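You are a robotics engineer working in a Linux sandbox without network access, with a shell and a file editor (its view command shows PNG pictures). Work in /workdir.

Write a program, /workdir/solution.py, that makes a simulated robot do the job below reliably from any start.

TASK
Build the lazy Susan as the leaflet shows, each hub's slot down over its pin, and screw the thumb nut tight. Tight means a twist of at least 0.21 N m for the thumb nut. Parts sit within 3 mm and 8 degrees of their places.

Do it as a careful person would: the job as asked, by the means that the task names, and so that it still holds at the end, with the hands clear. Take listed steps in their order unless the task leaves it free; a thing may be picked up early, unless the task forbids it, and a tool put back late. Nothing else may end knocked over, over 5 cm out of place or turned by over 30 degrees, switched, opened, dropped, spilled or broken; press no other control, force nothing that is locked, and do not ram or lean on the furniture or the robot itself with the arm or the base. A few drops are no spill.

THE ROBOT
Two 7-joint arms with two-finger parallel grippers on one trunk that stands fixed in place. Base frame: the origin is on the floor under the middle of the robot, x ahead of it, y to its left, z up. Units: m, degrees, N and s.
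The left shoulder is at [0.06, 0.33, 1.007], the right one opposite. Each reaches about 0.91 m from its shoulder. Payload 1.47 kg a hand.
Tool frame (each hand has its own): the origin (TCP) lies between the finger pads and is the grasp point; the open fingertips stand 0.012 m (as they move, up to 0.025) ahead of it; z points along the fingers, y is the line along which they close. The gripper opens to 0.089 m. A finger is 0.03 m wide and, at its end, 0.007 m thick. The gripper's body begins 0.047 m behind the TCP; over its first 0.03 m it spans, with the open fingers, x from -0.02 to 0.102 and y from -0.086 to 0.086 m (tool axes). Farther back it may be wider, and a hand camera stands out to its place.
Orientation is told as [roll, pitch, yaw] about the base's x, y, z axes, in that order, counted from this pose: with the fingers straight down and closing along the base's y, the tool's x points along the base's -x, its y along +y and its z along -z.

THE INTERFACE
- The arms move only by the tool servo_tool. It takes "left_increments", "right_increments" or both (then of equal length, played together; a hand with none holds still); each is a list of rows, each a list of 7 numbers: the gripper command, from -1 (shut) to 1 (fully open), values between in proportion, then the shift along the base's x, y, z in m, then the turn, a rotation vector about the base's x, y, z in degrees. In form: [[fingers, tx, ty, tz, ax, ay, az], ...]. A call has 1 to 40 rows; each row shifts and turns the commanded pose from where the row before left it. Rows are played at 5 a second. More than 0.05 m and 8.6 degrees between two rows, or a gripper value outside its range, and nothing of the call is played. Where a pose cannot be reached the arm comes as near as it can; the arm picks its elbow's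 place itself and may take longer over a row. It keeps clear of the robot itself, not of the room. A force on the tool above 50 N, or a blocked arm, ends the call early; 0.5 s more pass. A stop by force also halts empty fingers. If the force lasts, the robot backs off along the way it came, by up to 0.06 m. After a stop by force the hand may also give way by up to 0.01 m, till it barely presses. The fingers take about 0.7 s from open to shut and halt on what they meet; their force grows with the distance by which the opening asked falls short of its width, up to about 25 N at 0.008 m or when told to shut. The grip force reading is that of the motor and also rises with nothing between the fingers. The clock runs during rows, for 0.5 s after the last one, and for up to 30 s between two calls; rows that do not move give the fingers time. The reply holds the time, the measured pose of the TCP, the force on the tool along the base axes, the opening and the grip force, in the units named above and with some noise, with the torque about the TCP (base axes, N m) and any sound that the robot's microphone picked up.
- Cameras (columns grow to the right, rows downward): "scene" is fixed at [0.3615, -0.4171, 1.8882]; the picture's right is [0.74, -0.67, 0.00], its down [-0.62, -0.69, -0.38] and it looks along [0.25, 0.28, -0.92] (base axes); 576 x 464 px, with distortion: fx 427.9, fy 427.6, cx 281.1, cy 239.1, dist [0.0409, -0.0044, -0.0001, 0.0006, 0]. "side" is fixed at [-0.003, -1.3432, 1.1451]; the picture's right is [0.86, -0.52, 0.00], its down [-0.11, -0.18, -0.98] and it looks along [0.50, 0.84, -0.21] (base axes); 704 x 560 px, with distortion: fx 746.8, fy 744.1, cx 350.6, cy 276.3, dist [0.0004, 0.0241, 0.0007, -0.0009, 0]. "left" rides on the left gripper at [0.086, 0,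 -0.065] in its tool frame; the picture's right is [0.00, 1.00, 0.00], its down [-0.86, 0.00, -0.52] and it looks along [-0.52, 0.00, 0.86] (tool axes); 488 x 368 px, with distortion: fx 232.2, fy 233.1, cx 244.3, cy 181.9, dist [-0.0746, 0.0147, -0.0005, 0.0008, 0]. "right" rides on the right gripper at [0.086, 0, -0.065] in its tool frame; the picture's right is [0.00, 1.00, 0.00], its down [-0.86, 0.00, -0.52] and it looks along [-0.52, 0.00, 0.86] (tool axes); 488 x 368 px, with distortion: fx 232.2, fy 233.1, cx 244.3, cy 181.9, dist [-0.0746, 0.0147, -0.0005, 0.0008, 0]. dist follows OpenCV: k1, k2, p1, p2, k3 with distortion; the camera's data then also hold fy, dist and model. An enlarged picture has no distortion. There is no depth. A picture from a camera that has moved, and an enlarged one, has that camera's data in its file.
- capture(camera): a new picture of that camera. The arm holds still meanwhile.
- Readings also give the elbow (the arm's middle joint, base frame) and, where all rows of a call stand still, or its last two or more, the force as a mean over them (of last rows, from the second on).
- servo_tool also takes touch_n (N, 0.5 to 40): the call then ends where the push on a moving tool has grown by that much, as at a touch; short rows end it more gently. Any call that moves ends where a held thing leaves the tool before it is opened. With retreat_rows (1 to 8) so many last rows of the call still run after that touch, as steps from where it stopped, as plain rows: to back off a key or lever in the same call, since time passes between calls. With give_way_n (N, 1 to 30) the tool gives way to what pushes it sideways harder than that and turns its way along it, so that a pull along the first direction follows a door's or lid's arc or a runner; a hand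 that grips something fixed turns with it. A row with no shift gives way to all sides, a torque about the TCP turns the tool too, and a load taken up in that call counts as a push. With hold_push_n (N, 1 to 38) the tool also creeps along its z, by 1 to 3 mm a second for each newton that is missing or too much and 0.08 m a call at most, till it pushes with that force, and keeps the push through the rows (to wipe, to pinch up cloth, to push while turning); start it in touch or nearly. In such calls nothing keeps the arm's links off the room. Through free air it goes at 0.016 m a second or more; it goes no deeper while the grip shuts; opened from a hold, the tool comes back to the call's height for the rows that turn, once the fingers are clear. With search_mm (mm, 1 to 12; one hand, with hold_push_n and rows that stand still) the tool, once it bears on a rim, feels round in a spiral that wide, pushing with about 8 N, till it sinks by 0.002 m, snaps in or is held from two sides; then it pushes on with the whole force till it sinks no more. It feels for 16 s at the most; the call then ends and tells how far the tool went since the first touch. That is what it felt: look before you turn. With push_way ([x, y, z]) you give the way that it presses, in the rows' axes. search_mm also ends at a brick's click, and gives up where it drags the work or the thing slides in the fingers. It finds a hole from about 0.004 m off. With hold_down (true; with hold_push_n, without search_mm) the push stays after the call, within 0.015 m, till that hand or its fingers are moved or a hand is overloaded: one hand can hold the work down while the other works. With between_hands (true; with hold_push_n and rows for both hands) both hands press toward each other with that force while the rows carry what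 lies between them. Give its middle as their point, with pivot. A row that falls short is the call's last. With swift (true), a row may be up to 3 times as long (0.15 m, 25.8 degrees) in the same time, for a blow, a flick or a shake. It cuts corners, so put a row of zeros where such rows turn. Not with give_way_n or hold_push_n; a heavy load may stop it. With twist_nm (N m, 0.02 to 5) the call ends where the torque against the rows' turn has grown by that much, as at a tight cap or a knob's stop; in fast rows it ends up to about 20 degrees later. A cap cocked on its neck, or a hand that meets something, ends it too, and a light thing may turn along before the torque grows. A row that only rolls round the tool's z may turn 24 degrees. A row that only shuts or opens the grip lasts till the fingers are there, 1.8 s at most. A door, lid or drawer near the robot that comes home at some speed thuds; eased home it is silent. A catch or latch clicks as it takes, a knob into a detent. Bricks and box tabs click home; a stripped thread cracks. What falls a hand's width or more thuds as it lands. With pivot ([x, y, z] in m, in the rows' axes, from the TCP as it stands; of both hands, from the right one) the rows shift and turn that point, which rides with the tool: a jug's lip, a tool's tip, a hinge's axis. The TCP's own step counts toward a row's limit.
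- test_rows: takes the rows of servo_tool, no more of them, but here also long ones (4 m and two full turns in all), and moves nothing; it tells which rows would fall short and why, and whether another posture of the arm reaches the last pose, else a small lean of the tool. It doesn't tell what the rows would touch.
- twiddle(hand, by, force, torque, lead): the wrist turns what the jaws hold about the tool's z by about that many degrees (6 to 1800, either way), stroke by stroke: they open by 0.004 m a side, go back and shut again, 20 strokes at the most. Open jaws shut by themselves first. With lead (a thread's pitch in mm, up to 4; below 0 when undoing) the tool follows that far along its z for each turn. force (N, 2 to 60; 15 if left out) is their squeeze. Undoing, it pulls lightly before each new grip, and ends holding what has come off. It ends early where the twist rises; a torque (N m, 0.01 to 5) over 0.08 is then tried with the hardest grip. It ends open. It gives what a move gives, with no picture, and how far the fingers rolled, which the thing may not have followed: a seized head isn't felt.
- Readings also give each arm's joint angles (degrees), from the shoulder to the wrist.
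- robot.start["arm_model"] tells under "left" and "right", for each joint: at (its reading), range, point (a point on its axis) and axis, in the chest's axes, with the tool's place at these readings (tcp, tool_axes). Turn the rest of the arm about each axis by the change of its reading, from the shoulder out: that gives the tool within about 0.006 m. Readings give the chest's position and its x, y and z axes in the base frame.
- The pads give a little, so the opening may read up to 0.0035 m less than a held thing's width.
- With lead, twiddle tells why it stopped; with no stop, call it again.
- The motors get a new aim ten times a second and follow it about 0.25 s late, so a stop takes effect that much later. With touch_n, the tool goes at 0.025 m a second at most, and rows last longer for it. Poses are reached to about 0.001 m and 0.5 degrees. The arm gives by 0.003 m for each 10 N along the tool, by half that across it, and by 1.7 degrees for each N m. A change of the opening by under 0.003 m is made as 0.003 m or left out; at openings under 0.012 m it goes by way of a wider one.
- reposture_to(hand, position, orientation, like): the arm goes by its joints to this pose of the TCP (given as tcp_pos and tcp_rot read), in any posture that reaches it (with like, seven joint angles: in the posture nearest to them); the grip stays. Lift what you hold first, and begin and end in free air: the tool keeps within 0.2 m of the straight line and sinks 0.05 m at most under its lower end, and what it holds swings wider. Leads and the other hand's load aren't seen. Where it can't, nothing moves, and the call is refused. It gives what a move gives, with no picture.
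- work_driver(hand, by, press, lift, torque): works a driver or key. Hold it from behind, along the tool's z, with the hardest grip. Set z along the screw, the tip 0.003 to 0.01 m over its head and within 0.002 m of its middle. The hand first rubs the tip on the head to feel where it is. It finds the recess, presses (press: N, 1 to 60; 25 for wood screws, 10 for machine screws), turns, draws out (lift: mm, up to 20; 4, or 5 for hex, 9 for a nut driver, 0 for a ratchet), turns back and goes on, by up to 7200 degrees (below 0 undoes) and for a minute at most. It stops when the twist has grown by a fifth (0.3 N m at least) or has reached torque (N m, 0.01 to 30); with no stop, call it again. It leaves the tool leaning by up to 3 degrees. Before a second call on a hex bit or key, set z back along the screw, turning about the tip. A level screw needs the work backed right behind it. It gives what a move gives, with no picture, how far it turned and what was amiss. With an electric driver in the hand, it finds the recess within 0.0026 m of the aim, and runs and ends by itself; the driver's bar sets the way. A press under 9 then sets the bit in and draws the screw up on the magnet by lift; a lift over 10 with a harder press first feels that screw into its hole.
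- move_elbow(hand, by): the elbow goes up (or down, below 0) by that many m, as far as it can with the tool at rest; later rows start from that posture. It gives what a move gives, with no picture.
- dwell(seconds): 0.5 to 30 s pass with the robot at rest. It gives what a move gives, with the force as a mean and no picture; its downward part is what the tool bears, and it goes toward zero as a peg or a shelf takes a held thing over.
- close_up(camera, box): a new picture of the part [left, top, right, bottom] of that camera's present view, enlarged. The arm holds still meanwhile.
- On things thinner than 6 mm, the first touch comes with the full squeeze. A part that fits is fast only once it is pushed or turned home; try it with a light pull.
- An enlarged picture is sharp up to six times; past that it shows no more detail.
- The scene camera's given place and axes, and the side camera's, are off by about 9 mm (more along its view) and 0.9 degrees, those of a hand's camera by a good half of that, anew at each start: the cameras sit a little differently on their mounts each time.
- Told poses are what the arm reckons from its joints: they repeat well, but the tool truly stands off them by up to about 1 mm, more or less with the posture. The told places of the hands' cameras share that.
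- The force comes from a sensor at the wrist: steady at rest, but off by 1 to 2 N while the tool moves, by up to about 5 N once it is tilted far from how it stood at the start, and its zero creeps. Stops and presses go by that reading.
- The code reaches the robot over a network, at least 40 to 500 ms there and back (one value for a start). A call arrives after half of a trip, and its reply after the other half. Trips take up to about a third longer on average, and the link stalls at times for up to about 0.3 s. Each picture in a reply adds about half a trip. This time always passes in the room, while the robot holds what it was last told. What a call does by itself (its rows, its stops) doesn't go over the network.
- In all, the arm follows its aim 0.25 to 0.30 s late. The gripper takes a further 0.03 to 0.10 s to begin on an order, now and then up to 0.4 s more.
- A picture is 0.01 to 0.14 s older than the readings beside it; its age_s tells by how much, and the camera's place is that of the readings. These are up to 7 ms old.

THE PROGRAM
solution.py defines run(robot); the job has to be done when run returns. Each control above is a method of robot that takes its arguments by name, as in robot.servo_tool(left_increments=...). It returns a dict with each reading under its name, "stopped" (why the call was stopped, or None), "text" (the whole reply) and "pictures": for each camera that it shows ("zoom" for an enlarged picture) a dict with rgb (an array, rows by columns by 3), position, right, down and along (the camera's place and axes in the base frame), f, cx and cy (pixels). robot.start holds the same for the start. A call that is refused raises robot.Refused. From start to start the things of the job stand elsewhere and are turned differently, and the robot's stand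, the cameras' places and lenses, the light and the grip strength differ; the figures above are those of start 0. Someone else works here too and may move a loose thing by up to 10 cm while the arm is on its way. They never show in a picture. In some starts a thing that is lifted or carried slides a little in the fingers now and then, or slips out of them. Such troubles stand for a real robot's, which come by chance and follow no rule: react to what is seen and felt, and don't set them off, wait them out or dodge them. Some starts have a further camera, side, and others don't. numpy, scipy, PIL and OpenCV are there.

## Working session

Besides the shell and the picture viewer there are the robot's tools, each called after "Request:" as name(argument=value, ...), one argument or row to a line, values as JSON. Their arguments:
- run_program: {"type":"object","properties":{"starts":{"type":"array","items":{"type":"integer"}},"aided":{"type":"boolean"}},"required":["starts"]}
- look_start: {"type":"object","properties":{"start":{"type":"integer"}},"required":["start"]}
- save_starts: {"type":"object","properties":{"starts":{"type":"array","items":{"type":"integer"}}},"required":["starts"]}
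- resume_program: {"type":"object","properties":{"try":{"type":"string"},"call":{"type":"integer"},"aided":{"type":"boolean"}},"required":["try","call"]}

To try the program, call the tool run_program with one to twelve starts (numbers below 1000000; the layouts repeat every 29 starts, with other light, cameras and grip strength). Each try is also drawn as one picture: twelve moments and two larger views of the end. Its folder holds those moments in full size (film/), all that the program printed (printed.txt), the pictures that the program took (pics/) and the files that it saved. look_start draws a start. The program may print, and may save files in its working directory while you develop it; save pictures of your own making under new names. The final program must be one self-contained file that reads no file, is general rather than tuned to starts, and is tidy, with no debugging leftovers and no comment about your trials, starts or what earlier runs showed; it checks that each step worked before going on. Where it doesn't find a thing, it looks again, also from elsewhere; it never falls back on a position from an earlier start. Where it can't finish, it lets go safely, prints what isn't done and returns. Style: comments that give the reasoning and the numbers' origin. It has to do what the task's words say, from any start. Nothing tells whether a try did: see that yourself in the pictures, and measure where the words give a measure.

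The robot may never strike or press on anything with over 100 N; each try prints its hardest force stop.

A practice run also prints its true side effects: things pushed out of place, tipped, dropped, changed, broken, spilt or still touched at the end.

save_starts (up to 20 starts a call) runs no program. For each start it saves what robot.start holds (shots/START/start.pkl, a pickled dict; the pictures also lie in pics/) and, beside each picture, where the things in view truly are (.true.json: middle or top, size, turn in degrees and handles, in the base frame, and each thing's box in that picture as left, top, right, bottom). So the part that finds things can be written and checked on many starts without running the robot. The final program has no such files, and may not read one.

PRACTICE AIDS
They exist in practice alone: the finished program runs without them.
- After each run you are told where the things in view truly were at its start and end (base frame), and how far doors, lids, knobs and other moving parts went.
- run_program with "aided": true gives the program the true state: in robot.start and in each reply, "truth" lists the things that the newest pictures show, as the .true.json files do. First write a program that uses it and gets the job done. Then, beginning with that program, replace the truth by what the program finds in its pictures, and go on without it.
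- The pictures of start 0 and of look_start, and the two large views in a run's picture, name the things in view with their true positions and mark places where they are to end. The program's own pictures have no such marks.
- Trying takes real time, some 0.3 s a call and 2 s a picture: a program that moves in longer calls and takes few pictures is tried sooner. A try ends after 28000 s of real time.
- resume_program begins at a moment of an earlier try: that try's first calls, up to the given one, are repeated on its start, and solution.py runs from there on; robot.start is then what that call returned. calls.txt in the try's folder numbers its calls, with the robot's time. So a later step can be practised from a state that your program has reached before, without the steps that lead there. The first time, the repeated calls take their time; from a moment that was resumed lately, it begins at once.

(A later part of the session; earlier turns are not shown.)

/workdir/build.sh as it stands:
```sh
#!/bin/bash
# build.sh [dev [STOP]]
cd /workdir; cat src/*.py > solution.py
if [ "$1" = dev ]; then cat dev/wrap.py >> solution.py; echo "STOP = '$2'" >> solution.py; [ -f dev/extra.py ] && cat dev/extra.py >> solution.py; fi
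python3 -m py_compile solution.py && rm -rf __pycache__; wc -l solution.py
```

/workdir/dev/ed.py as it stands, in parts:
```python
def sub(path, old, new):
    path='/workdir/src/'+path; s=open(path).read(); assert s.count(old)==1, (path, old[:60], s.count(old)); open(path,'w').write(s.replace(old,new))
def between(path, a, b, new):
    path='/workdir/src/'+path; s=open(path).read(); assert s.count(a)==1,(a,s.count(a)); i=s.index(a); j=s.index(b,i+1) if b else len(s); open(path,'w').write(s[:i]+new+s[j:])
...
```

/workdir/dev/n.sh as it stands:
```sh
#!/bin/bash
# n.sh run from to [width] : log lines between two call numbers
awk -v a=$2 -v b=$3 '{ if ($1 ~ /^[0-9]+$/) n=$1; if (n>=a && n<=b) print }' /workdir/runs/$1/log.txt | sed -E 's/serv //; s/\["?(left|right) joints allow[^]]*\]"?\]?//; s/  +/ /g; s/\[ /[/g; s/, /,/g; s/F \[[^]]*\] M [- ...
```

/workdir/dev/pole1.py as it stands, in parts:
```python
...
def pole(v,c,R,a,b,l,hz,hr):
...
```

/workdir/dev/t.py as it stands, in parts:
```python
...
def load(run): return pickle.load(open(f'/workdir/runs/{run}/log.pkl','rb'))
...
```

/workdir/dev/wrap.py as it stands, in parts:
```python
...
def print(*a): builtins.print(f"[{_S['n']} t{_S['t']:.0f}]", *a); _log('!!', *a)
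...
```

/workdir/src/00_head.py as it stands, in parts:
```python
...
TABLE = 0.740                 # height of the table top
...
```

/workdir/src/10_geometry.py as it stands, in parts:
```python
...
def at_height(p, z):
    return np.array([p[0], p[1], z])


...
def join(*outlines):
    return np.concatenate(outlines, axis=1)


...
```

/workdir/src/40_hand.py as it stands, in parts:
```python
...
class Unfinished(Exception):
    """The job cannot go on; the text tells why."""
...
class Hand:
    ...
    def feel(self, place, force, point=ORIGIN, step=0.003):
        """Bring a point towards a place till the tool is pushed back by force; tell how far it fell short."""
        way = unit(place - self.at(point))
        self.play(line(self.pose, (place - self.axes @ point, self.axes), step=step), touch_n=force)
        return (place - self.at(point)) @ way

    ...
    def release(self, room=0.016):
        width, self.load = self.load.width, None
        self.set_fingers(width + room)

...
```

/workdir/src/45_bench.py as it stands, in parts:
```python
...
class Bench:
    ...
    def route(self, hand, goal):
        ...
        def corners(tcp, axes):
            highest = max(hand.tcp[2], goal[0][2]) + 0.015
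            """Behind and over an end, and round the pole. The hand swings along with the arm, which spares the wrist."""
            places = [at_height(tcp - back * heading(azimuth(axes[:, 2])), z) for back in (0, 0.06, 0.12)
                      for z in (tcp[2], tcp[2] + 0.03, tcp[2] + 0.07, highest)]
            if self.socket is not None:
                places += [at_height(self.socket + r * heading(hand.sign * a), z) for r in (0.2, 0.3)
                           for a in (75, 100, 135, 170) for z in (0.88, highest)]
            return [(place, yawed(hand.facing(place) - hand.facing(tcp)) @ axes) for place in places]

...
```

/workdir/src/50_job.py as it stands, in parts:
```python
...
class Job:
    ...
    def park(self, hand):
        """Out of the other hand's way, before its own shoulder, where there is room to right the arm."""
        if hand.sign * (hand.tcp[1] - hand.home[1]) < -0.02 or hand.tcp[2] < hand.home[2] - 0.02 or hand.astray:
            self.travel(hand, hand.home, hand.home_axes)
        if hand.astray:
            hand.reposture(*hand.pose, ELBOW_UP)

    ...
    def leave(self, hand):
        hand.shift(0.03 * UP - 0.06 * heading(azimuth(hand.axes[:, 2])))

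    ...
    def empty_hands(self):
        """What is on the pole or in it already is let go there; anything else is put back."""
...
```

```bash
cd /workdir && sed -n 421,810p src/50_job.py; cat dev/wrap.py
```

```text
        # Beside a pin that lies flat, the pads meet the floor 1.5 mm early.
        if hand.feel(middle, 3, point, 0.002) > 0.002 + 0.0015 * on_floor:
            hand.shift(0.02 * above)
            raise Mishap("the fingers met something beside the pin")
        self.take(hand, thing, middle, seen, 2 * PIN_R, 0.014)
        if not on_floor:
            self.bench.rests.append(block_of(thing))

    def watch_hole(self, hand, hole):
        """Bring a hand's camera to where it sees a hole from the side, past the other hand."""
        offset, towards = ((-0.038, 0.135, 0.018), -50) if hand is self.left else ((-0.078, -0.085, 0.014), 45)
        hand.order = FULL_OPENING
        self.travel(hand, hole + offset, tool(towards, 62))

    def start_pin(self, height):
        """Stick a pin 12 mm into its hole, which is as far as it stands out of the fingers."""
        if self.attempts and not self.bench.has_shelf:
            self.find_base()
        hand, thing = self.choose("pin")
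        self.fetch_pin(hand, thing)
        helper, hole, yaw = self.other(hand), self.bench.socket + height * UP, self.bench.yaw
        # The left arm points along the hole only with its hand rolled to the side.
        grip = about(heading(yaw), -50 if hand is self.left else 0) @ tool(yaw)
        tip = hand.load.place + PIN_HALF * hand.load.axes[:, 2]
        self.travel(hand, hole - (POLE_R + 0.015) * heading(yaw), grip, tip)
        self.watch_hole(helper, hole)
        for _ in range(8):
            between = (hole + hand.at(tip)) / 2
            hole, _, middle, axes, share = locate_pin_at_hole(hand.look(between, 0.035), helper.look(between, 0.035), hole, yaw, *hand.held())
            if share < 0.5:
                raise Mishap("the pin and its hole are not to be seen")
            hand.saw_held(middle, axes)
            tip = hand.load.place + PIN_HALF * hand.load.axes[:, 2]
            mouth = hole - POLE_R * heading(yaw)
            near = np.linalg.norm(hand.at(tip) - mouth) < 0.007
            hand.aim(mouth - 0.004 * heading(yaw), swing(axes[:, 2], heading(yaw)) @ hand.axes, tip)
            if near:
                self.pin_depth = 0.011
                if hand.feel(mouth + 0.012 * heading(yaw), 4, tip, 0.002) < 0.004:
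                    break
                self.pin_depth = None
                hand.go(mouth - 0.005 * heading(yaw), None, tip)
        else:
            raise Mishap("the pin does not enter its hole")
        hand.release(0.012)
        hand.shift(-0.04 * heading(yaw))

    def centre_pin(self, hole):
        """The right hand takes the pin by its tail, levels it and slides it till it stands out equally."""
        hand, yaw = self.right, self.bench.yaw
        if self.left.astray:
            self.park(self.left)
        self.watch_hole(self.left, hole)
        # The tail goes 9.5 mm between the pads, so high up that their upper corners stay off the pole.
        tail = np.array([0.006, 0, fingertip(2 * PIN_R)]) - 0.0095 * tool(0).T @ heading(0)
        for tolerance in (0.0014, 0.0014, 0.0016, 0.002, 0.0022):
            hand.order = 0.05
            self.travel(hand, hole - 0.075 * heading(yaw), tool(yaw), tail)
            centre = hole + (self.pin_depth - 0.0345) * heading(yaw)
            lookers = [self.left] if self.pin_depth > PIN_THROUGH else [hand, self.left]
            views = [h.look(centre, 0.04) for h in lookers]
            for depth in (self.pin_depth, 0.011, 0.021, 0.032, 0.042):
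                seen, middle, axes, share = locate_pin_in_hole(views, hole, yaw, depth)
                if share >= 0.5:
                    break
            else:
                self.pin_depth, self.lost_at = None, hole
                raise Mishap("the pin is not to be seen in its hole")
            out = (middle - seen) @ heading(yaw)
            if abs(out) < tolerance:
                self.pin_depth, self.pin_yaw = None, azimuth(axes[:, 2])
                return
            if hand in lookers:
                hole = seen
            # Shutting swings the pin square to the pads.
            hanging = pin_axes(np.radians(yaw), np.arcsin(axes[2, 2]))
            middle = at_height(hole + out * heading(yaw), hole[2] + middle[2] - seen[2])
            end, grip = middle - PIN_HALF * hanging[:, 2], swing(heading(yaw), hanging[:, 2]) @ tool(yaw)
            hand.order = 0.02
            hand.go(end - 0.006 * heading(yaw), grip, tail)
            hand.aim(end, grip, tail)
            hand.grasp("pin", middle, hanging, 2 * PIN_R)
            hand.aim(at_height(middle, hole[2] - 0.0002), tool(yaw), hand.load.place)
            short = hand.feel(hole, 4, hand.load.place, 0.002)
            self.pin_depth = PIN_HALF + POLE_R + np.sign(out) * short
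            hand.release(0.012)
            hand.shift(-0.02 * heading(yaw))
        raise Mishap("the pin does not slide home")

    def fit_pin(self, height):
        if self.pin_depth is None:
            self.start_pin(height)
        self.centre_pin(self.bench.socket + height * UP)
        self.wanted.remove("pin")

    # ------------------------------------------------------------ parts that go over the pole

    def see_top(self, hand, bare):
        """The pole leans in its socket as the last touch left it, by up to 8 mm at its top."""
        top, share = locate_pole_top(hand.look(self.bench.top + 0.008 * UP, 0.04), self.bench.top, bare)
        if share < 0.55:
            raise Mishap("the pole's top is not where it was seen")
        self.bench.top = at_height(top, self.bench.top[2])

    def hover(self, hand, towards, point):
        """Go to where the camera sees the pole's top past a held part. The wrist is nearly straight up there,
        and a hand that arrives from the side may twist it round, which costs 10 cm of reach. So the hand
        arrives pointing away from its shoulder, by way of its home if need be, and only then turns."""
        def pose(towards):
            return self.bench.top + (STUD_LENGTH + 0.014) * UP - 0.07 * heading(towards) - tool(towards) @ point, tool(towards)

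        straight = pose(hand.facing(self.bench.top))
        way = self.bench.route(hand, straight)
        joints = hand.arm.follow(hand.joints, [p for a, b in zip([hand.pose] + way, way) for p in line(a, b)])
        if joints is None or abs(joints[6]) > 55:
            self.travel(hand, hand.home, hand.home_axes)
            hand.lift_elbow()
        self.travel(hand, *straight)
        if not hand.is_at(*pose(towards)):
            hand.go(*pose(towards))

    def bring_over(self, hand, towards):
        """Hold the part upright 5 mm over the stud's tip."""
        kind = hand.load.kind
        self.hover(hand, towards, hand.load.place)
        view = hand.look(hand.held()[0] + ROUND[kind].height * UP, 0.04)
        foot, axes, share = locate_held(view, kind, *hand.held())
        if share < 0.55:
            raise Mishap(f"the {kind} has shifted too far in the fingers")
        hand.saw_held(foot, axes)
        if kind != "shelf":
            self.see_top(hand, bare=kind != "nut")
        upright = swing(hand.held()[1][:, 2], UP) @ hand.axes
        hand.go(self.bench.top + (STUD_LENGTH + 0.012) * UP, upright, hand.load.place)
        hand.aim(self.bench.top + (STUD_LENGTH + 0.005) * UP, upright, hand.load.place)

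    def on_axis(self, z):
        """The point of the leaning pole's axis at a height."""
        socket, top = self.bench.socket, self.bench.top
        return socket + (top - socket) * (z - socket[2]) / (top[2] - socket[2])

    def leave(self, hand):
        hand.shift(0.03 * UP - 0.06 * heading(azimuth(hand.axes[:, 2])))

    def lower(self, hand, seat):
        """Lead the held part down till it bears on something. Tells whether the pole is in its bore."""
        kind, top = hand.load.kind, self.bench.top[2]
        rim = top + STUD_LENGTH * (kind == "plate")
        for _ in range(4):
            entering = hand.held()[0][2] > top - 0.015
            if not entering or hand.feel(self.on_axis(max(seat - 0.004, top - 0.02)), 4, hand.load.place) < 0.004:
                if hand.held()[0][2] > seat + 0.004:
                    hand.feel(self.on_axis(seat - 0.004), 6, hand.load.place, 0.005)
            z = hand.held()[0][2]
            if z > rim - 0.004:
                return False
            # A part may have slid some mm in the pads unseen, and a hub may ride on its pin.
            if z < seat + (0.015 if kind == "hub" else 0.008):
                break
            # It has tipped in the pads and jams; a pull would draw the pole out of its socket. Rocked by
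            # twice its play, it turns in the pads till it lies against one side, whichever way it was.
            play = min(np.degrees(0.001 / min(rim - z, ROUND[kind].height)), 8)
            middle = hand.load.place + min(rim - z, ROUND[kind].height) / 2 * hand.load.axes[:, 2]
            for tip in (2 * play, -play):
                hand.go(hand.at(middle), about(hand.axes[:, 1], tip) @ hand.axes, middle)
            hand.saw_held(hand.at(middle) - (hand.at(middle)[2] - z) * UP, swing(hand.held()[1][:, 2], UP) @ hand.held()[1])
        return True

    def put_on(self, kind, seat):
        """Fetch a part, lead it down the pole to its seat (a height) and let go."""
        if self.attempts and not self.bench.has_shelf:
            self.find_base()
        hand, thing = self.choose(kind)
        towards = hand.facing(self.bench.socket)
        if kind == "shelf":
            # A shelf hides the pole from the camera above it, so the look comes first.
            hand.order = 0.05
            self.hover(hand, towards, low_corner(0.05))
            self.see_top(hand, bare=True)
        self.fetch_round(hand, thing)
        if kind == "hub":
            towards += wrap(self.pin_yaw - azimuth(tool(towards) @ hand.load.axes[:, 0]), 180)
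        self.lead_down(hand, seat, towards)

    def lead_down(self, hand, seat, towards):
        for _ in range(3):
            self.bring_over(hand, towards)
            if self.lower(hand, seat):
                self.on_pole = True
                return hand.release()
            self.lift_off(hand)
        raise Mishap(f"the {hand.load.kind} does not go over the pole")

    def lift_off(self, hand):
        self.on_pole = False
        hand.go(self.on_axis(self.bench.top[2] + STUD_LENGTH + 0.014), None, hand.load.place, 0.015)

    def feel_foot(self, hand, kind, seat):
        """How far over its seat a part on the pole is: the fingers straddle the pole, 2.5 mm from it,
        and come down on the part's top. That holds however it lay in the fingers."""
        part, point = ROUND[kind], low_corner(0.024)
        top = seat + part.height
        if hand.order < 2 * part.radius:
            hand.set_fingers(2 * part.radius + 0.016)
        hand.go(self.on_axis(max(top + 0.012, hand.at(point)[2] + part.height)), None, point)
        hand.set_fingers(0.024)
        hand.feel(self.on_axis(top - 0.006), 3, point, 0.005)
        return hand.at(point)[2] - top

    def reseat(self, hand, kind, seat, over):
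        """Take a part again that has come to rest too high: on the pole's top, or a hub on its pin."""
        part = ROUND[kind]
        hand.set_fingers(2 * part.radius + 0.016)
        hand.go(self.on_axis(seat + over + part.height / 2), None, low_corner(2 * part.radius), 0.01)
        hand.grasp(kind, self.on_axis(seat + over), np.eye(3), 2 * part.radius)
        if seat + over > self.bench.top[2] - 0.004:
            self.lift_off(hand)
            return self.lead_down(hand, seat, azimuth(hand.axes[:, 2]))
        for turn in (7, -14, 21, -28, 35, -42) if kind == "hub" else (0,):
            hand.go(self.on_axis(seat + over + 0.002), yawed(turn) @ hand.axes, hand.load.place)
            if hand.feel(self.on_axis(seat - 0.004), 6, hand.load.place, 0.002) < 0.007:
                break
        hand.release()

    def slide_on(self, kind, seat):
        if not self.on_pole:
            self.put_on(kind, seat)
        hand = self.worker
        over = self.feel_foot(hand, kind, seat)
        if over > 0.003:
            self.reseat(hand, kind, seat, over)
            over = self.feel_foot(hand, kind, seat)
        if over > 0.003:
            hand.shift(0.005 * UP)
            raise Mishap(f"the {kind} stands {1000 * over:.0f} mm over its seat")
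        self.leave(hand)
        if over < -0.0035:
            self.on_pole = False
            raise Mishap(f"the {kind} is not on the pole")
        radius, height = (TRAY_R, TRAY_HEIGHT) if kind == "shelf" else (ROUND[kind].radius, ROUND[kind].height)
        self.bench.stack.append(drum(ORIGIN, radius, seat, seat + height))
        self.wanted.remove(kind)

    # ------------------------------------------------------------ the thumb nut

    def turn_about(self, hand, place, point, start, end, pitch, settle):
        steps = np.linspace(start, end, int(abs(end - start) / 8) + 2)[1:]
        hand.play([(place - tool(a, pitch) @ point, tool(a, pitch)) for a in steps], settle)

    def stroke_range(self, hand, place, point, pitch, most):
        """The azimuths between which the hand can swing about the nut with its elbow well bent."""
        middle, ends = hand.facing(place), []
        for way in (1, -1):
            joints, end = ELBOW_UP, middle
            for towards in middle + way * np.arange(0, most + 1, 5):
                joints = hand.arm.solve(place - tool(towards, pitch) @ point, tool(towards, pitch), joints)
                if joints is None or joints[3] < 50:
                    break
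                end = towards
            ends.append(end)
        return ends

    def start_nut(self):
        """Set the nut on the stud and give it its first turn in the same grip, so that the thread takes it."""
        hand, thing = self.choose("nut")
        self.fetch_round(hand, thing)
        start, end = self.stroke_range(hand, self.bench.top + STUD_LENGTH * UP, hand.load.place, 60, 25)
        self.bring_over(hand, start)
        tip = self.bench.top + STUD_LENGTH * UP
        if not 0.002 < hand.feel(tip - 0.007 * UP, 2, hand.load.place, 0.001) < 0.012:
            hand.shift(0.02 * UP)
            raise Mishap("the nut does not meet the stud")
        foot, turned = hand.held()[0] - 0.0003 * UP, yawed(end - start) @ hand.axes
        hand.play(line(hand.pose, (foot - turned @ hand.load.place, turned), hand.load.place))
        self.on_pole, self.nut_turns = True, 0.0
        hand.release()

    def tighten_nut(self):
        """Stroke by stroke, with the fingers nearly level so that the nut lies well between the pads."""
        hand, pitch = self.right, 82
        if self.bench.over_pole(self.worker.at(low_corner(0))):
            self.leave(self.worker)
        self.park(self.left)
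        if hand.astray:
            self.park(hand)
        foot = self.bench.top + (STUD_LENGTH - 0.001) * UP
        point = np.array([-0.015, 0, 0.012]) - tool(0, pitch).T @ (0.008 * UP)
        start, end = self.stroke_range(hand, foot, point, pitch, 45)
        hand.order = 0.044
        self.travel(hand, foot - 0.04 * heading(start), tool(start, pitch), point)
        hand.go(foot, None, point, 0.01)
        seated, twists = self.bench.top[2] + ROUND["plate"].height, []
        while self.nut_turns < 12:
            place = at_height(foot, max(foot[2] - PITCH * self.nut_turns, seated))
            self.turn_about(hand, place, point, azimuth(hand.axes[:, 2]), start, pitch, 3)
            idle = hand.moment[2]
            try:
                hand.grasp("nut", place, np.eye(3), 2 * ROUND["nut"].radius)
            except Mishap:
                # It may have fallen off, unless the thread already holds it.
                self.on_pole, self.lost_at = self.nut_turns > 1.5, foot
                self.leave(hand)
                raise
            # The twist rises within 5 degrees and is read well only at rest: short steps for the last turn.
            stops = np.linspace(start, end, 2 if self.nut_turns < 5.4 else round((start - end) / 13) + 1)
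            for a, b in zip(stops, stops[1:]):
                self.turn_about(hand, hand.at(point), point, a, b, pitch, 4)
                if hand.moment[2] - idle > TIGHT + 0.09:
                    break
            self.nut_turns += (start - b) / 360
            # The sensor's zero changes with the posture, so the twist is what goes when the fingers open.
            loaded = hand.moment[2]
            hand.release(0.012)
            twists.append(loaded - hand.moment[2])
            # It is read to 0.015 N m. Weak fingers slip early; then the mean of three strokes has to do.
            if twists[-1] > TIGHT + 0.05 or sum(twists[-3:]) / 3 > TIGHT + 0.015:
                self.leave(hand)
                # The stud stands 8.8 mm out of the plate, which is 7 turns less the thread's lead-in.
                if self.nut_turns < 4.5:
                    raise Unfinished("the thumb nut binds before it is down")
                print(f"The thumb nut took {twists[-1]:.2f} N m.")
                return
        raise Unfinished("the thumb nut does not come tight")

    def fit_nut(self):
        if not self.on_pole:
            self.start_nut()
        self.tighten_nut()

    # ------------------------------------------------------------ the whole

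    def steps(self):
        yield "look over the table", self.survey
        for hand in (self.right, self.left):
            yield f"check the {hand.side} camera", partial(self.calibrate, hand)
        yield "stand the pole in the base", self.stand_pole
        for tier, height in zip(("lower", "upper"), HOLE_HEIGHTS):
            yield f"fit the {tier} pin", partial(self.fit_pin, height)
            seat = SOCKET_TOP + height - HUB_DROP
            for kind in ("hub", "ring", "shelf", "collar"):
                yield f"fit the {tier} {kind}", partial(self.slide_on, kind, seat)
                seat += ROUND[kind].height
        yield "fit the pivot plate", partial(self.slide_on, "plate", SOCKET_TOP + POLE_LENGTH)
        yield "screw the thumb nut tight", self.fit_nut

    def empty_hands(self):
        """What is on the pole or in it already is let go there; anything else is put back."""
        for hand in self.hands:
            if not hand.load:
                continue
            place, _ = hand.held()
            if self.pin_depth or self.bench.over_pole(place) and place[2] < self.bench.top[2] + STUD_LENGTH:
                self.on_pole = True
                hand.release()
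            else:
                self.put_back(hand)

    def attempt(self, name, step):
        self.on_pole = False
        for self.attempts in range(10):
            try:
                self.empty_hands()
                return step()
            except (Mishap, ValueError) as mishap:  # the latter from a fit that breaks down
                print(f"{name}: {mishap}")
                if isinstance(mishap, Slipped):
                    self.lost_at, self.on_pole = mishap.place, self.bench.over_pole(mishap.place)
        raise Unfinished("ten attempts failed")


def run(robot):
    job = Job(robot)
    steps = list(job.steps())
    try:
        while steps:
            job.attempt(*steps[0])
            steps.pop(0)
        print("The lazy Susan is built.")
    except (Unfinished, robot.Refused) as trouble:
        print(f"Stopped: {trouble}. Not done: {', '.join(name for name, _ in steps)}.")
    try:
        job.empty_hands()
        for hand in job.hands:
            job.park(hand)
    except (Mishap, robot.Refused) as trouble:
        print(f"The hands are not parked: {trouble}")


# ================= development wrapper (not part of the final program)
import builtins, pickle, traceback, time as _time, warnings
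warnings.simplefilter('ignore')
np.set_printoptions(precision=4, suppress=True, linewidth=220)
_LOG = open('log.txt', 'w'); _REC = open('rec.pkl', 'wb'); _S = dict(n=0, t=0, T={})
def _log(*a): builtins.print(*a, file=_LOG, flush=True)
def print(*a): builtins.print(f"[{_S['n']} t{_S['t']:.0f}]", *a); _log('!!', *a)
def _rec(x): pickle.dump(x, _REC); _REC.flush()
def _short(x):
    if isinstance(x, View): return f'V{x.n}'
    if isinstance(x, np.ndarray): return 'R' + str(turn_of(x).round(1)) if x.shape == (3, 3) else str(x)
    if isinstance(x, (float, np.floating)): return f'{x:.3f}'
    if isinstance(x, (list, tuple)): return '(' + ' '.join(_short(y) for y in x) + ')'
    return str(x)
def _pack(x):
    if isinstance(x, View): return dict(view=x.n, opening=x.opening, mount=x.mount0)
    return [_pack(y) for y in x] if isinstance(x, list) else x
_vinit = View.__init__
def _vi(self, picture, opening, mount):
    _vinit(self, picture, opening, mount); self.n = picture.get('n'); self.mount0 = mount
View.__init__ = _vi
def _wrap(name):
    f = globals()[name]
    def g(*a, **k):
        packed = [_pack(x) for x in a]; r = f(*a, **k)
        _rec(dict(fit=name, args=packed, kw=k, out=r, T=dict(_S['T']), n=_S['n']))
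        _log('  ~', name, _short(a[0]), a[1] if isinstance(a[1], str) else '', '->', _short(r)); return r
    globals()[name] = g
for _n in [n for n in list(globals()) if n.startswith(('locate_', 'calibrate_on_base'))]: _wrap(_n)
_upd = Bench.update
def _u(self, view, *a, **k):
    r = _upd(self, view, *a, **k); _log('  ~ map', view.n, ' '.join(f'{t.kind}({t.place[0]:.3f},{t.place[1]:.3f};{t.score:.2f})' for t in r)); return r
Bench.update = _u
class _Robot:
    def __init__(s, r): s.r = r; s.start = r.start; s.Refused = r.Refused; s.note(r.start)
    def note(s, r):
        for t in r.get('truth', []):
            for k in [k for k, o in _S['T'].items() if o['name'] == t['name'] and (t['name'] in ('carousel base', 'carousel pole', 'pole rest', 'pivot plate', 'thumb nut') or np.linalg.norm(np.subtract(o['centre'], t['centre'])) < 0.004)]: del _S['T'][k]
            _S['T'][(t['name'], _S['n'], tuple(t['centre']))] = t
    def __getattr__(s, name):
        def call(**k):
            try: r = getattr(s.r, name)(**k)
            except s.Refused as e: _log('REFUSED', name, e); raise
            _S['n'] += 1; _S['t'] = r.get('time', _S['t']); s.note(r)
            for cam, p in r.get('pictures', {}).items():
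                p['n'] = _S['n']; q = dict(p); q['rgb'] = cv2.imencode('.png', p['rgb'])[1]; q['cam'] = k.get('camera'); q['truth'] = r.get('truth'); _rec(dict(pic=q))
                if r.get('truth') and cam == 'zoom':
                    c = np.array(p['position']); d = np.array(p['along'])
                    near = sorted([t for t in r['truth'] if 'rest' not in t['name']], key=lambda t: np.linalg.norm(t['centre'] - c - 0.12 * d))[:2]
                    _log(_S['n'], 'zoom', k['camera'][0], ' '.join(f"{t['name'].split()[-1]}{t['centre']}y{t['yaw']:.0f}t{t['tilt']}" for t in near))
            h = k.get('hand') or ('left' if 'left_increments' in k else 'right')
            if h + '_tcp_pos' in r and name not in ('capture', 'close_up'):
                R = Rotation.from_euler('xyz', r[h + '_tcp_rot'], degrees=True).as_matrix() @ FINGERS_DOWN
                ex = [l[:110] for l in r['text'].split('\n') if l and not l.startswith(('left_', 'right_', 'time', 'chest')) and 'stops so far' not in l and 'joints allow' not in l]
                _log(_S['n'], f"t{r['time']:.0f}", name[:4], h[0], len(k.get(h + '_increments', [])), np.array(r[h + '_tcp_pos']), f'az{azimuth(R[:, 2]):.0f}', 'F', r[h + '_ft_force'], 'M', r[h + '_moment'][2], 'o', r[h + '_opening'],
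                     np.round(r[h + '_joint angles']).astype(int), 'touch' if 'touch_n' in k else '', ex or '')
            return r
        return call
_att = Job.attempt
def _a(self, name, step):
    if STOP and STOP in name: raise Unfinished('dev stop')
    _log('==', name); _att(self, name, step)
Job.attempt = _a
_run = run
def run(robot):
    try: _run(_Robot(robot))
    except Exception: builtins.print(traceback.format_exc()[-900:]); _log(traceback.format_exc())
    builtins.print(f"calls {_S['n']} time {_S['t']:.0f} cpu {_time.process_time():.0f}")
# ---- injected drops
import random as _random
DROP = {}
_play = Hand.play
def _p(self, poses, settle=2, **o):
    job = _S.get('job')
    if self.load and not o and len(poses) > 3 and _S.get('drop') and _S['step'].endswith(self.load.kind + _S['tail']) and not job.on_pole and not job.pin_depth:
        at = [t + a @ self.load.place for t, a in poses]
        ks = [k for k, p in enumerate(at) if 0.03 < p[2] - job.bench.floor_under(p) < _S['high']]
        if ks and (_random.random() < 0.75 if len(poses) > 5 else _random.random() < 0.15):
            k = _random.choice(ks); _S['drop'] -= 1
            rows = [[-1 if i < k else 2 * (self.load.width + 0.02) / FULL_OPENING - 1, *(b - a), *turn_of(B @ A.T)] for i, ((a, A), (b, B)) in enumerate(zip([self.pose] + poses, poses))][:k + 2]
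            print(f'INJECT {self.load.kind} at {at[k].round(3)} over {at[k][2] - job.bench.floor_under(at[k]):.2f}')
            self.robot.servo_tool(**{self.side + '_increments': np.array(rows, float).tolist()})
            return _play(self, [], 4)
    _play(self, poses, settle, **o)
Hand.play = _p
_att2 = Job.attempt
def _a2(self, name, step):
    kind = [k for k in DROP if k in name.replace('in the base', '')]
    _S.update(job=self, step=name, tail=' in the base' if 'pole' in name else ' tight' if 'nut' in name else '', high=_random.choice([0.12, 0.12, 0.2]), drop=int(bool(kind) and _random.random() < DROP[kind[0]]))
    _att2(self, name, step)
Job.attempt = _a2
_feel_foot = Job.feel_foot
def _ff(self, hand, kind, seat):
    r = _feel_foot(self, hand, kind, seat); _log(f'  ~ over {kind} {r * 1e3:.1f}'); return r
Job.feel_foot = _ff
_look = Hand.look
def _lk(self, *a):
    b, n = self.tcp, _S['n']; r = _look(self, *a)
    if _S['n'] > n + 1: _log(f'  ~ moved {np.linalg.norm(self.tcp - b) * 1e3:.1f} in {_S["n"] - n}')
    return r
Hand.look = _lk
```

```bash
cd /workdir/dev && cat ed.py && python3 - <<'E'
from ed import *
sub(B,'''            highest = max(hand.tcp[2], goal[0][2]) + 0.015
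            """Behind and over an end, and round the pole. The hand swings along with the arm, which spares the wrist."""
''','''            """Behind and over an end, and round the pole. The hand swings along with the arm, which spares the wrist."""
            highest = max(hand.tcp[2], goal[0][2]) + 0.015
''')
sub(J,'''        raise Unfinished("ten attempts failed")
''','''        raise Unfinished("ten attempts failed")

    def withdraw(self):
        """End with the hands empty and clear. A load that cannot be put back is set down where it is."""
        with suppress(Mishap):
            self.empty_hands()
        for hand in self.hands:
            if hand.load:
                hand.feel(at_height(hand.tcp, TABLE), 3, step=0.005)
                hand.release()
                self.leave(hand)
            self.park(hand)
''')
between(J,'    except (Unfinished, robot.Refused) as trouble:','        print(f"The hands are not parked: {trouble}")\n','''    except Exception as trouble:    # whatever it is, the hands still have to let go
        print(f"Stopped: {trouble}. Not done: {', '.join(name for name, _ in steps)}.")
    try:
        job.withdraw()
    except (Mishap, robot.Refused) as trouble:
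''')
E
tail -45 ../src/50_job.py
```

```text
def sub(path, old, new):
    path='/workdir/src/'+path; s=open(path).read(); assert s.count(old)==1, (path, old[:60], s.count(old)); open(path,'w').write(s.replace(old,new))
def between(path, a, b, new):
    path='/workdir/src/'+path; s=open(path).read(); assert s.count(a)==1,(a,s.count(a)); i=s.index(a); j=s.index(b,i+1) if b else len(s); open(path,'w').write(s[:i]+new+s[j:])
H,G,V,L,S,A,B,J='00_head.py 10_geometry.py 20_view.py 30_locate.py 35_spot.py 40_hand.py 45_bench.py 50_job.py'.split()
            place, _ = hand.held()
            if self.pin_depth or self.bench.over_pole(place) and place[2] < self.bench.top[2] + STUD_LENGTH:
                self.on_pole = True
                hand.release()
            else:
                self.put_back(hand)

    def attempt(self, name, step):
        self.on_pole = False
        for self.attempts in range(10):
            try:
                self.empty_hands()
                return step()
            except (Mishap, ValueError) as mishap:  # the latter from a fit that breaks down
                print(f"{name}: {mishap}")
                if isinstance(mishap, Slipped):
                    self.lost_at, self.on_pole = mishap.place, self.bench.over_pole(mishap.place)
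        raise Unfinished("ten attempts failed")

    def withdraw(self):
        """End with the hands empty and clear. A load that cannot be put back is set down where it is."""
        with suppress(Mishap):
            self.empty_hands()
        for hand in self.hands:
            if hand.load:
                hand.feel(at_height(hand.tcp, TABLE), 3, step=0.005)
                hand.release()
                self.leave(hand)
            self.park(hand)


def run(robot):
    job = Job(robot)
    steps = list(job.steps())
    try:
        while steps:
            job.attempt(*steps[0])
            steps.pop(0)
        print("The lazy Susan is built.")
    except Exception as trouble:    # whatever it is, the hands still have to let go
        print(f"Stopped: {trouble}. Not done: {', '.join(name for name, _ in steps)}.")
    try:
        job.withdraw()
    except (Mishap, robot.Refused) as trouble:
        print(f"The hands are not parked: {trouble}")
```

```bash
cd /workdir && ./build.sh dev ""
```

```text
2136 solution.py
```

Request:
run_program(
  starts=[100],
  aided=true,
)

```text
start 100: the program ran to its end; ended at 1183 s after 575 calls; force stops 0; side effects: none; picture: runs/044_start100/film.png
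truly, at the start (base frame, m): carousel base middle [0.736, -0.083, 0.761], turned -94.0 degrees; carousel pole middle [0.557, -0.118, 0.759], turned 5.0 degrees; shelf pin middle [0.644, 0.066, 0.757], turned -93.0 degrees; shelf hub middle [0.564, 0.065, 0.751], turned -91.0 degrees; bearing ring middle [0.56, 0.166, 0.744], turned -114.0 degrees; carousel shelf middle [0.755, 0.225, 0.755], turned -90.0 degrees; shelf collar middle [0.567, 0.303, 0.747], turned -85.0 degrees; shelf pin middle [0.684, -0.258, 0.757], turned -86.0 degrees; shelf hub middle [0.573, -0.321, 0.751], turned -85.0 degrees; bearing ring middle [0.556, -0.395, 0.744], turned -88.0 degrees; carousel shelf middle [0.787, -0.474, 0.755], turned -116.0 degrees; shelf collar middle [0.559, -0.467, 0.747], turned -119.0 degrees; pivot plate middle [0.665, 0.407, 0.746], turned -103.0 degrees; thumb nut middle [0.577, -0.526, 0.747], turned -76.0 degrees; pole rest middle [0.558, -0.117, 0.749], turned -85.0 degrees; pin rest middle [0.684, -0.258, 0.748], turned -86.0 degrees
truly, at the end (base frame, m): carousel base middle [0.736, -0.083, 0.761], turned -94.0 degrees; carousel pole middle [0.736, -0.082, 0.892], turned 84.0 degrees; shelf pin middle [0.736, -0.082, 0.801], turned -97.0 degrees; shelf hub middle [0.736, -0.082, 0.807], turned -96.0 degrees; bearing ring middle [0.736, -0.082, 0.822], turned -131.0 degrees; carousel shelf middle [0.736, -0.083, 0.841], turned -116.0 degrees; shelf collar middle [0.735, -0.082, 0.978], turned -103.0 degrees; shelf pin middle [0.736, -0.082, 0.916], turned -96.0 degrees; shelf hub middle [0.735, -0.082, 0.922], turned -96.0 degrees; bearing ring middle [0.735, -0.082, 0.937], turned -60.0 degrees; carousel shelf middle [0.735, -0.082, 0.956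], turned -84.0 degrees; shelf collar middle [0.736, -0.083, 0.863], turned -86.0 degrees; pivot plate middle [0.736, -0.082, 1.013], turned -144.0 degrees; thumb nut middle [0.736, -0.082, 1.026], turned -59.0 degrees; pin rest middle [0.684, -0.258, 0.748], turned -86.0 degrees; pin rest middle [0.644, 0.067, 0.748], turned -93.0 degrees
[316 t598] fit the upper shelf: the right arm does not reach [ 0.66 -0.11  1.09]
[573 t1176] The thumb nut took 0.35 N m.
[573 t1176] The lazy Susan is built.
calls 575 time 1183 cpu 100
```

```bash
cd /workdir && dev/n.sh 044_start100 296 326 230
```

```text
296 t564 r 4 [0.6595 -0.1104 1.0663] az20 o 0.0498 [15 5 7 126 8 -12 -8] 
297 zoom r ring[0.736,-0.083,0.937]y-59t1 hub[0.736,-0.083,0.922]y-94t1
 ~ locate_pole_top V297 -> ([0.7366 -0.0816 1.0069] 0.974)
298 t568 r 13 [0.7017 -0.4557 0.8358] az-11 o 0.0597 [-10 40 -1 123 -1 -42 1] 
 ~ map 299 shelf(0.788,-0.474;0.96)
300 zoom r shelf[0.787,-0.474,0.755]y-116t0 nut[0.577,-0.526,0.747]y-76t0
 ~ locate_lying V300 shelf -> ([0.7876 -0.4731 0.74 ] 0.975)
301 t572 r 4 [0.7754 -0.4709 0.8246] az-11 o 0.0498 [-10 50 -2 104 0 -34 1] 
302 zoom r shelf[0.787,-0.474,0.755]y-116t0 nut[0.577,-0.526,0.747]y-76t0
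 ~ locate_lying V302 shelf -> ([0.7876 -0.4734 0.74 ] 0.950)
303 t573 r 3 [0.7745 -0.472 0.8111] az-11 o 0.0498 [-11 52 -1 103 -1 -35 2] 
304 t576 r 11 [0.7755 -0.4709 0.7762] az-11 o 0.0498 [-10 58 -1 100 -1 -38 2] touch 
305 t578 r 3 [0.7755 -0.4709 0.7764] az-11 o 0.0327 [-10 57 -1 100 -1 -38 2] 
306 t580 r 6 [0.7751 -0.4707 0.821 ] az-11 o 0.0327 [-10 50 -1 104 -1 -34 2] 
307 t586 r 11 [0.7876 -0.2766 1.093 ] az4 o 0.0327 [4 19 1 103 1 -2 -1] 
308 t588 r 8 [0.6576 -0.106 1.0928] az21 o 0.0327 [18 3 3 125 -2 -8 2] 
309 t590 r 2 [0.6577 -0.1036 1.0932] az21 o 0.0327 [19 3 1 124 -4 -8 3] 
310 t591 move r 0 [0.6622 -0.1166 1.0929] az20 o 0.0327 [19 3 0 124 -4 -8 3] ['right hand out of reach,approached as far as the arm can: row 1']
311 t592 r 3 [0.6557 -0.0995 1.0925] az21 o 0.0327 [19 3 1 124 -3 -7 3] 
312 t593 r 2 [0.6538 -0.095 1.0925] az21 o 0.0327 [20 3 1 124 -4 -8 3] 
313 t594 move r 0 [0.6584 -0.1067 1.0941] az20 o 0.0327 [22 3 -2 124 -6 -7 5] ['right hand out of reach,approached as far as the arm can: row 1']
314 t596 r 3 [0.6541 -0.0959 1.0917] az21 o 0.0327 [18 3 3 124 -2 -7 2] 
315 t597 r 2 [0.6573 -0.1034 1.0913] az21 o 0.0327 [16 3 5 124 -1 -7 1] 
316 t598 move r 0 [0.6527 -0.091 1.0915] az22 o 0.0327 [19 3 2 124 -3 -7 3] ['right hand out of reach,approached as far as the arm can: row 1']
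!! fit the upper shelf: the right arm does not reach [0.66 -0.11 1.09]
317 t601 r 8 [0.7926 -0.2915 1.1072] az3 o 0.0327 [3 19 0 101 2 0 -1] 
318 t602 r 2 [0.7928 -0.2919 1.1075] az3 o 0.0327 [3 19 1 100 2 0 -2] 
319 t604 move r 0 [0.7928 -0.2919 1.1075] az3 o 0.0327 [3 19 1 100 2 0 -2] ['right hand out of reach,approached as far as the arm can: row 1']
320 t605 r 3 [0.7881 -0.2755 1.1063] az5 o 0.0327 [4 19 1 102 1 0 -2] 
321 t608 r 11 [0.7754 -0.471 0.8061] az-11 o 0.0327 [-11 53 0 103 0 -36 0] 
322 t611 r 14 [0.776 -0.4711 0.7761] az-11 o 0.0327 [-11 58 0 100 0 -38 0] touch ['stop 13 (right hand): the force on the tool changed by as much as was asked; the commanded pose now ']
323 t613 r 3 [0.776 -0.471 0.7761] az-11 o 0.0445 [-11 58 0 100 0 -38 0] 
324 t614 r 4 [0.7757 -0.471 0.8213] az-11 o 0.0445 [-11 50 0 104 0 -35 0] 
325 t619 r 14 [0.6595 -0.11 1.0664] az20 o 0.0498 [16 5 6 126 8 -11 -8] 
326 zoom r ring[0.736,-0.083,0.937]y-59t1 hub[0.736,-0.083,0.922]y-94t1
 ~ locate_pole_top V326 -> ([0.7367 -0.0816 1.0069] 0.961)
```

```bash
cd /workdir && dev/n.sh 044_start100 326 352 200; grep -l "does not reach" runs/0[34]*/printed.txt; grep -h "does not reach" runs/0[34]*/printed.txt
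```

```text
326 zoom r ring[0.736,-0.083,0.937]y-59t1 hub[0.736,-0.083,0.922]y-94t1
 ~ locate_pole_top V326 -> ([0.7367 -0.0816 1.0069] 0.961)
327 t623 r 12 [0.715 -0.4306 0.8361] az-31 o 0.0597 [23 47 -21 113 48 -34 -6] 
 ~ map 328 shelf(0.788,-0.474;0.97)
329 zoom r shelf[0.788,-0.474,0.755]y-116t0 nut[0.577,-0.526,0.747]y-76t0
 ~ locate_lying V329 shelf -> ([0.7882 -0.4726 0.74 ] 1.000)
330 t627 r 5 [0.7762 -0.4699 0.825 ] az-11 o 0.0498 [-8 50 -4 104 -3 -34 5] 
331 zoom r shelf[0.788,-0.474,0.755]y-116t0 nut[0.577,-0.526,0.747]y-76t0
 ~ locate_lying V331 shelf -> ([0.7884 -0.4728 0.74 ] 0.950)
332 t628 r 3 [0.7754 -0.4704 0.8105] az-11 o 0.0498 [-8 52 -4 103 -2 -35 5] 
333 t631 r 11 [0.7761 -0.4706 0.7769] az-11 o 0.0498 [-8 57 -4 100 -2 -37 5] touch 
334 t633 r 3 [0.776 -0.4707 0.7771] az-11 o 0.0327 [-8 57 -4 100 -2 -37 5] 
335 t635 r 6 [0.776 -0.4705 0.821 ] az-11 o 0.0327 [-8 50 -4 104 -2 -34 5] 
336 t640 r 11 [0.7882 -0.2766 1.094 ] az4 o 0.0327 [2 19 2 102 -3 -2 3] 
337 t643 r 8 [0.6579 -0.1068 1.0938] az20 o 0.0327 [15 3 4 124 -7 -7 6] 
338 t644 r 2 [0.66 -0.1126 1.0944] az20 o 0.0327 [15 3 4 124 -7 -7 6] 
339 t645 r 3 [0.6562 -0.1028 1.0786] az21 o 0.0327 [23 4 -4 126 -8 -10 7] 
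340 t646 r 2 [0.6596 -0.1106 1.0788] az20 o 0.0327 [23 4 -4 125 -8 -10 7] 
341 zoom r shelf[0.669,-0.101,1.056]y-84t0 ring[0.736,-0.083,0.937]y-59t1
342 zoom r shelf[0.669,-0.101,1.056]y-84t0 ring[0.736,-0.083,0.937]y-59t1
 ~ moved 7.1 in 2
 ~ locate_held V342 shelf -> ([0.6689 -0.0998 1.0415] R[-0.5 0. 32.1] 0.875)
343 t649 r 4 [0.7259 -0.0888 1.0763] az21 o 0.0327 [14 17 5 109 -7 -6 5] 
344 t650 r 2 [0.7261 -0.089 1.0763] az21 o 0.0327 [14 17 5 109 -7 -6 5] 
345 t651 r 3 [0.7252 -0.0858 1.0702] az21 o 0.0327 [16 17 3 110 -7 -7 6] 
346 t653 r 3 [0.7254 -0.086 1.0687] az21 o 0.0327 [16 17 3 110 -7 -7 6] 
347 t654 r 3 [0.7256 -0.086 1.069 ] az21 o 0.0327 [14 18 5 110 -8 -8 5] 
348 t658 r 18 [0.7256 -0.0862 1.0246] az21 o 0.0327 [17 21 2 112 -7 -14 5] touch 
349 t662 r 13 [0.7243 -0.0858 0.9784] az21 o 0.0327 [19 26 0 114 -6 -21 4] touch 
350 t664 r 3 [0.7243 -0.0859 0.9785] az21 o 0.0483 [19 26 0 114 -6 -21 4] 
351 t666 r 3 [0.7227 -0.0868 1.0045] az21 o 0.0483 [18 23 1 114 -6 -17 5] 
352 t667 r 2 [0.7227 -0.0868 1.0042] az21 o 0.0483 [18 23 1 114 -6 -17 5] 
runs/031_start6/printed.txt
runs/032_start11/printed.txt
runs/034_start11/printed.txt
runs/034_start5/printed.txt
runs/037_start19/printed.txt
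runs/037_start2/printed.txt
runs/037_start21/printed.txt
runs/040_start25/printed.txt
runs/041_start3/printed.txt
runs/044_start100/printed.txt
[43 t98] stand the pole in the base: the right arm does not reach [0.9  0.07 0.92]
[49 t104] stand the pole in the base: the right arm does not reach [0.9  0.07 0.92]
[37 t82] stand the pole in the base: the right arm does not reach [ 0.64 -0.12  0.92]
[41 t91] stand the pole in the base: the right arm does not reach [ 0.63 -0.12  0.92]
[45 t98] stand the pole in the base: the right arm does not reach [ 0.64 -0.11  0.92]
[49 t107] stand the pole in the base: the right arm does not reach [ 0.64 -0.12  0.92]
[53 t115] stand the pole in the base: the right arm does not reach [ 0.64 -0.12  0.92]
[57 t122] stand the pole in the base: the right arm does not reach [ 0.64 -0.12  0.92]
[66 t134] fit the lower pin: the left arm does not reach [0.72 0.07 0.8 ]
[458 t1046] screw the thumb nut tight: the right arm does not reach [ 0.73 -0.13  1.07]
[484 t1098] screw the thumb nut tight: the right arm does not reach [ 0.73 -0.13  1.07]
[508 t1146] screw the thumb nut tight: the right arm does not reach [ 0.73 -0.13  1.07]
[532 t1194] screw the thumb nut tight: the right arm does not reach [ 0.73 -0.13  1.07]
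[556 t1241] screw the thumb nut tight: the right arm does not reach [ 0.73 -0.13  1.07]
[580 t1286] screw the thumb nut tight: the right arm does not reach [ 0.73 -0.13  1.07]
[606 t1337] screw the thumb nut tight: the right arm does not reach [ 0.73 -0.13  1.07]
[630 t1383] screw the thumb nut tight: the right arm does not reach [ 0.73 -0.13  1.07]
[654 t1430] screw the thumb nut tight: the right arm does not reach [ 0.73 -0.13  1.07]
[678 t1478] screw the thumb nut tight: the right arm does not reach [ 0.73 -0.13  1.07]
[195 t346] fit the lower collar: the left arm does not reach [ 0.78 -0.09  1.07]
[374 t676] screw the thumb nut tight: the right arm does not reach [ 0.79 -0.1   1.07]
[400 t715] screw the thumb nut tight: the right arm does not reach [ 0.79 -0.1   1.07]
[426 t754] screw the thumb nut tight: the right arm does not reach [ 0.79 -0.1   1.07]
[452 t793] screw the thumb nut tight: the right arm does not reach [ 0.79 -0.1   1.07]
[478 t832] screw the thumb nut tight: the right arm does not reach [ 0.79 -0.1   1.07]
[504 t870] screw the thumb nut tight: the right arm does not reach [ 0.79 -0.1   1.07]
[530 t908] screw the thumb nut tight: the right arm does not reach [ 0.79 -0.1   1.07]
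[401 t829] screw the thumb nut tight: the right arm does not reach [ 0.79 -0.11  1.07]
[427 t874] screw the thumb nut tight: the right arm does not reach [ 0.79 -0.11  1.07]
[453 t919] screw the thumb nut tight: the right arm does not reach [ 0.79 -0.11  1.07]
[479 t965] screw the thumb nut tight: the right arm does not reach [ 0.79 -0.12  1.07]
[505 t1011] screw the thumb nut tight: the right arm does not reach [ 0.79 -0.11  1.07]
[531 t1055] screw the thumb nut tight: the right arm does not reach [ 0.79 -0.11  1.07]
[557 t1100] screw the thumb nut tight: the right arm does not reach [ 0.79 -0.11  1.07]
[583 t1145] screw the thumb nut tight: the right arm does not reach [ 0.79 -0.11  1.07]
[609 t1189] screw the thumb nut tight: the right arm does not reach [ 0.79 -0.11  1.07]
[635 t1235] screw the thumb nut tight: the right arm does not reach [ 0.79 -0.11  1.07]
[193 t412] fit the lower shelf: the left arm does not reach [ 0.72 -0.09  1.08]
[202 t424] fit the lower shelf: the left arm does not reach [ 0.71 -0.09  1.09]
[236 t494] fit the lower shelf: the left arm does not reach [ 0.72 -0.09  1.07]
[245 t507] fit the lower shelf: the left arm does not reach [ 0.71 -0.09  1.09]
[83 t168] the left arm does not reach [0.66 0.44 0.8 ]
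[83 t168] flip hub True: the left arm does not reach [0.66 0.44 0.8 ]
[108 t213] the left arm does not reach [0.66 0.44 0.8 ]
[108 t213] flip hub True: the left arm does not reach [0.66 0.44 0.8 ]
[134 t261] the left arm does not reach [0.66 0.44 0.8 ]
[134 t261] flip hub True: the left arm does not reach [0.66 0.44 0.8 ]
[158 t306] the left arm does not reach [0.66 0.44 0.8 ]
[158 t306] flip hub True: the left arm does not reach [0.66 0.44 0.8 ]
[183 t353] the left arm does not reach [0.66 0.44 0.8 ]
[183 t353] flip hub True: the left arm does not reach [0.66 0.44 0.8 ]
[209 t399] the left arm does not reach [0.66 0.44 0.8 ]
[209 t399] flip hub True: the left arm does not reach [0.66 0.44 0.8 ]
[236 t450] the left arm does not reach [0.66 0.44 0.8 ]
[236 t450] flip hub True: the left arm does not reach [0.66 0.44 0.8 ]
[261 t495] the left arm does not reach [0.66 0.44 0.8 ]
[261 t495] flip hub True: the left arm does not reach [0.66 0.44 0.8 ]
[289 t547] the left arm does not reach [0.66 0.44 0.8 ]
[289 t547] flip hub True: the left arm does not reach [0.66 0.44 0.8 ]
[313 t592] the left arm does not reach [0.66 0.44 0.8 ]
[313 t592] flip hub True: the left arm does not reach [0.66 0.44 0.8 ]
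[316 t598] fit the upper shelf: the right arm does not reach [ 0.66 -0.11  1.09]
```

```bash
cd /workdir && ls runs/044_start100 | head -20; python3 - <<'E'
import json,glob
xs=[]
for f in sorted(glob.glob('shots/*/pics/*scene*.true.json')):
    t=json.load(open(f))
    t=t['things'] if isinstance(t,dict) and 'things' in t else t
    for o in t:
        if isinstance(o,dict) and o.get('name')=='carousel base': xs.append((f.split('/')[1],o['centre'][:2]))
print(sorted(xs,key=lambda a:a[1][0]))
E
grep -h "moved" runs/0[34]*/log.txt | awk '{print $3}' | sort -n | tail -12; for f in runs/03[4-9]*/log.txt runs/04[04]*/log.txt; do echo -n "$(grep -c ' move ' $f) "; done
```

```text
calls.txt
film
film.png
log.txt
pics
printed.txt
rec.pkl
solution.py
[('12', [0.72, -0.075]), ('16', [0.724, -0.109]), ('23', [0.728, -0.105]), ('25', [0.729, -0.099]), ('5', [0.734, -0.117]), ('6', [0.735, -0.097]), ('13', [0.736, -0.083]), ('8', [0.736, -0.095]), ('10', [0.737, -0.098]), ('7', [0.737, -0.105]), ('4', [0.74, -0.125]), ('26', [0.741, -0.1]), ('9', [0.749, -0.108]), ('14', [0.753, -0.083]), ('22', [0.753, -0.102]), ('1', [0.754, -0.104]), ('30', [0.754, -0.104]), ('0', [0.764, -0.101]), ('29', [0.764, -0.101]), ('15', [0.765, -0.097]), ('24', [0.766, -0.099]), ('20', [0.772, -0.109]), ('17', [0.774, -0.105]), ('27', [0.776, -0.109]), ('18', [0.782, -0.096]), ('3', [0.786, -0.094]), ('28', [0.787, -0.09]), ('19', [0.789, -0.094]), ('2', [0.8, -0.095]), ('31', [0.8, -0.095]), ('11', [0.802, -0.084]), ('21', [0.802, -0.106])]
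1.8
1.8
1.9
1.9
1.9
2.0
2.0
2.2
2.7
3.2
3.2
7.1
6 3 3 3 34 4 4 3 0 8 25 5 30 7 0 4 0 1 4 0 0 3 3 4 18 5 3 4 3 1 3 7 
```

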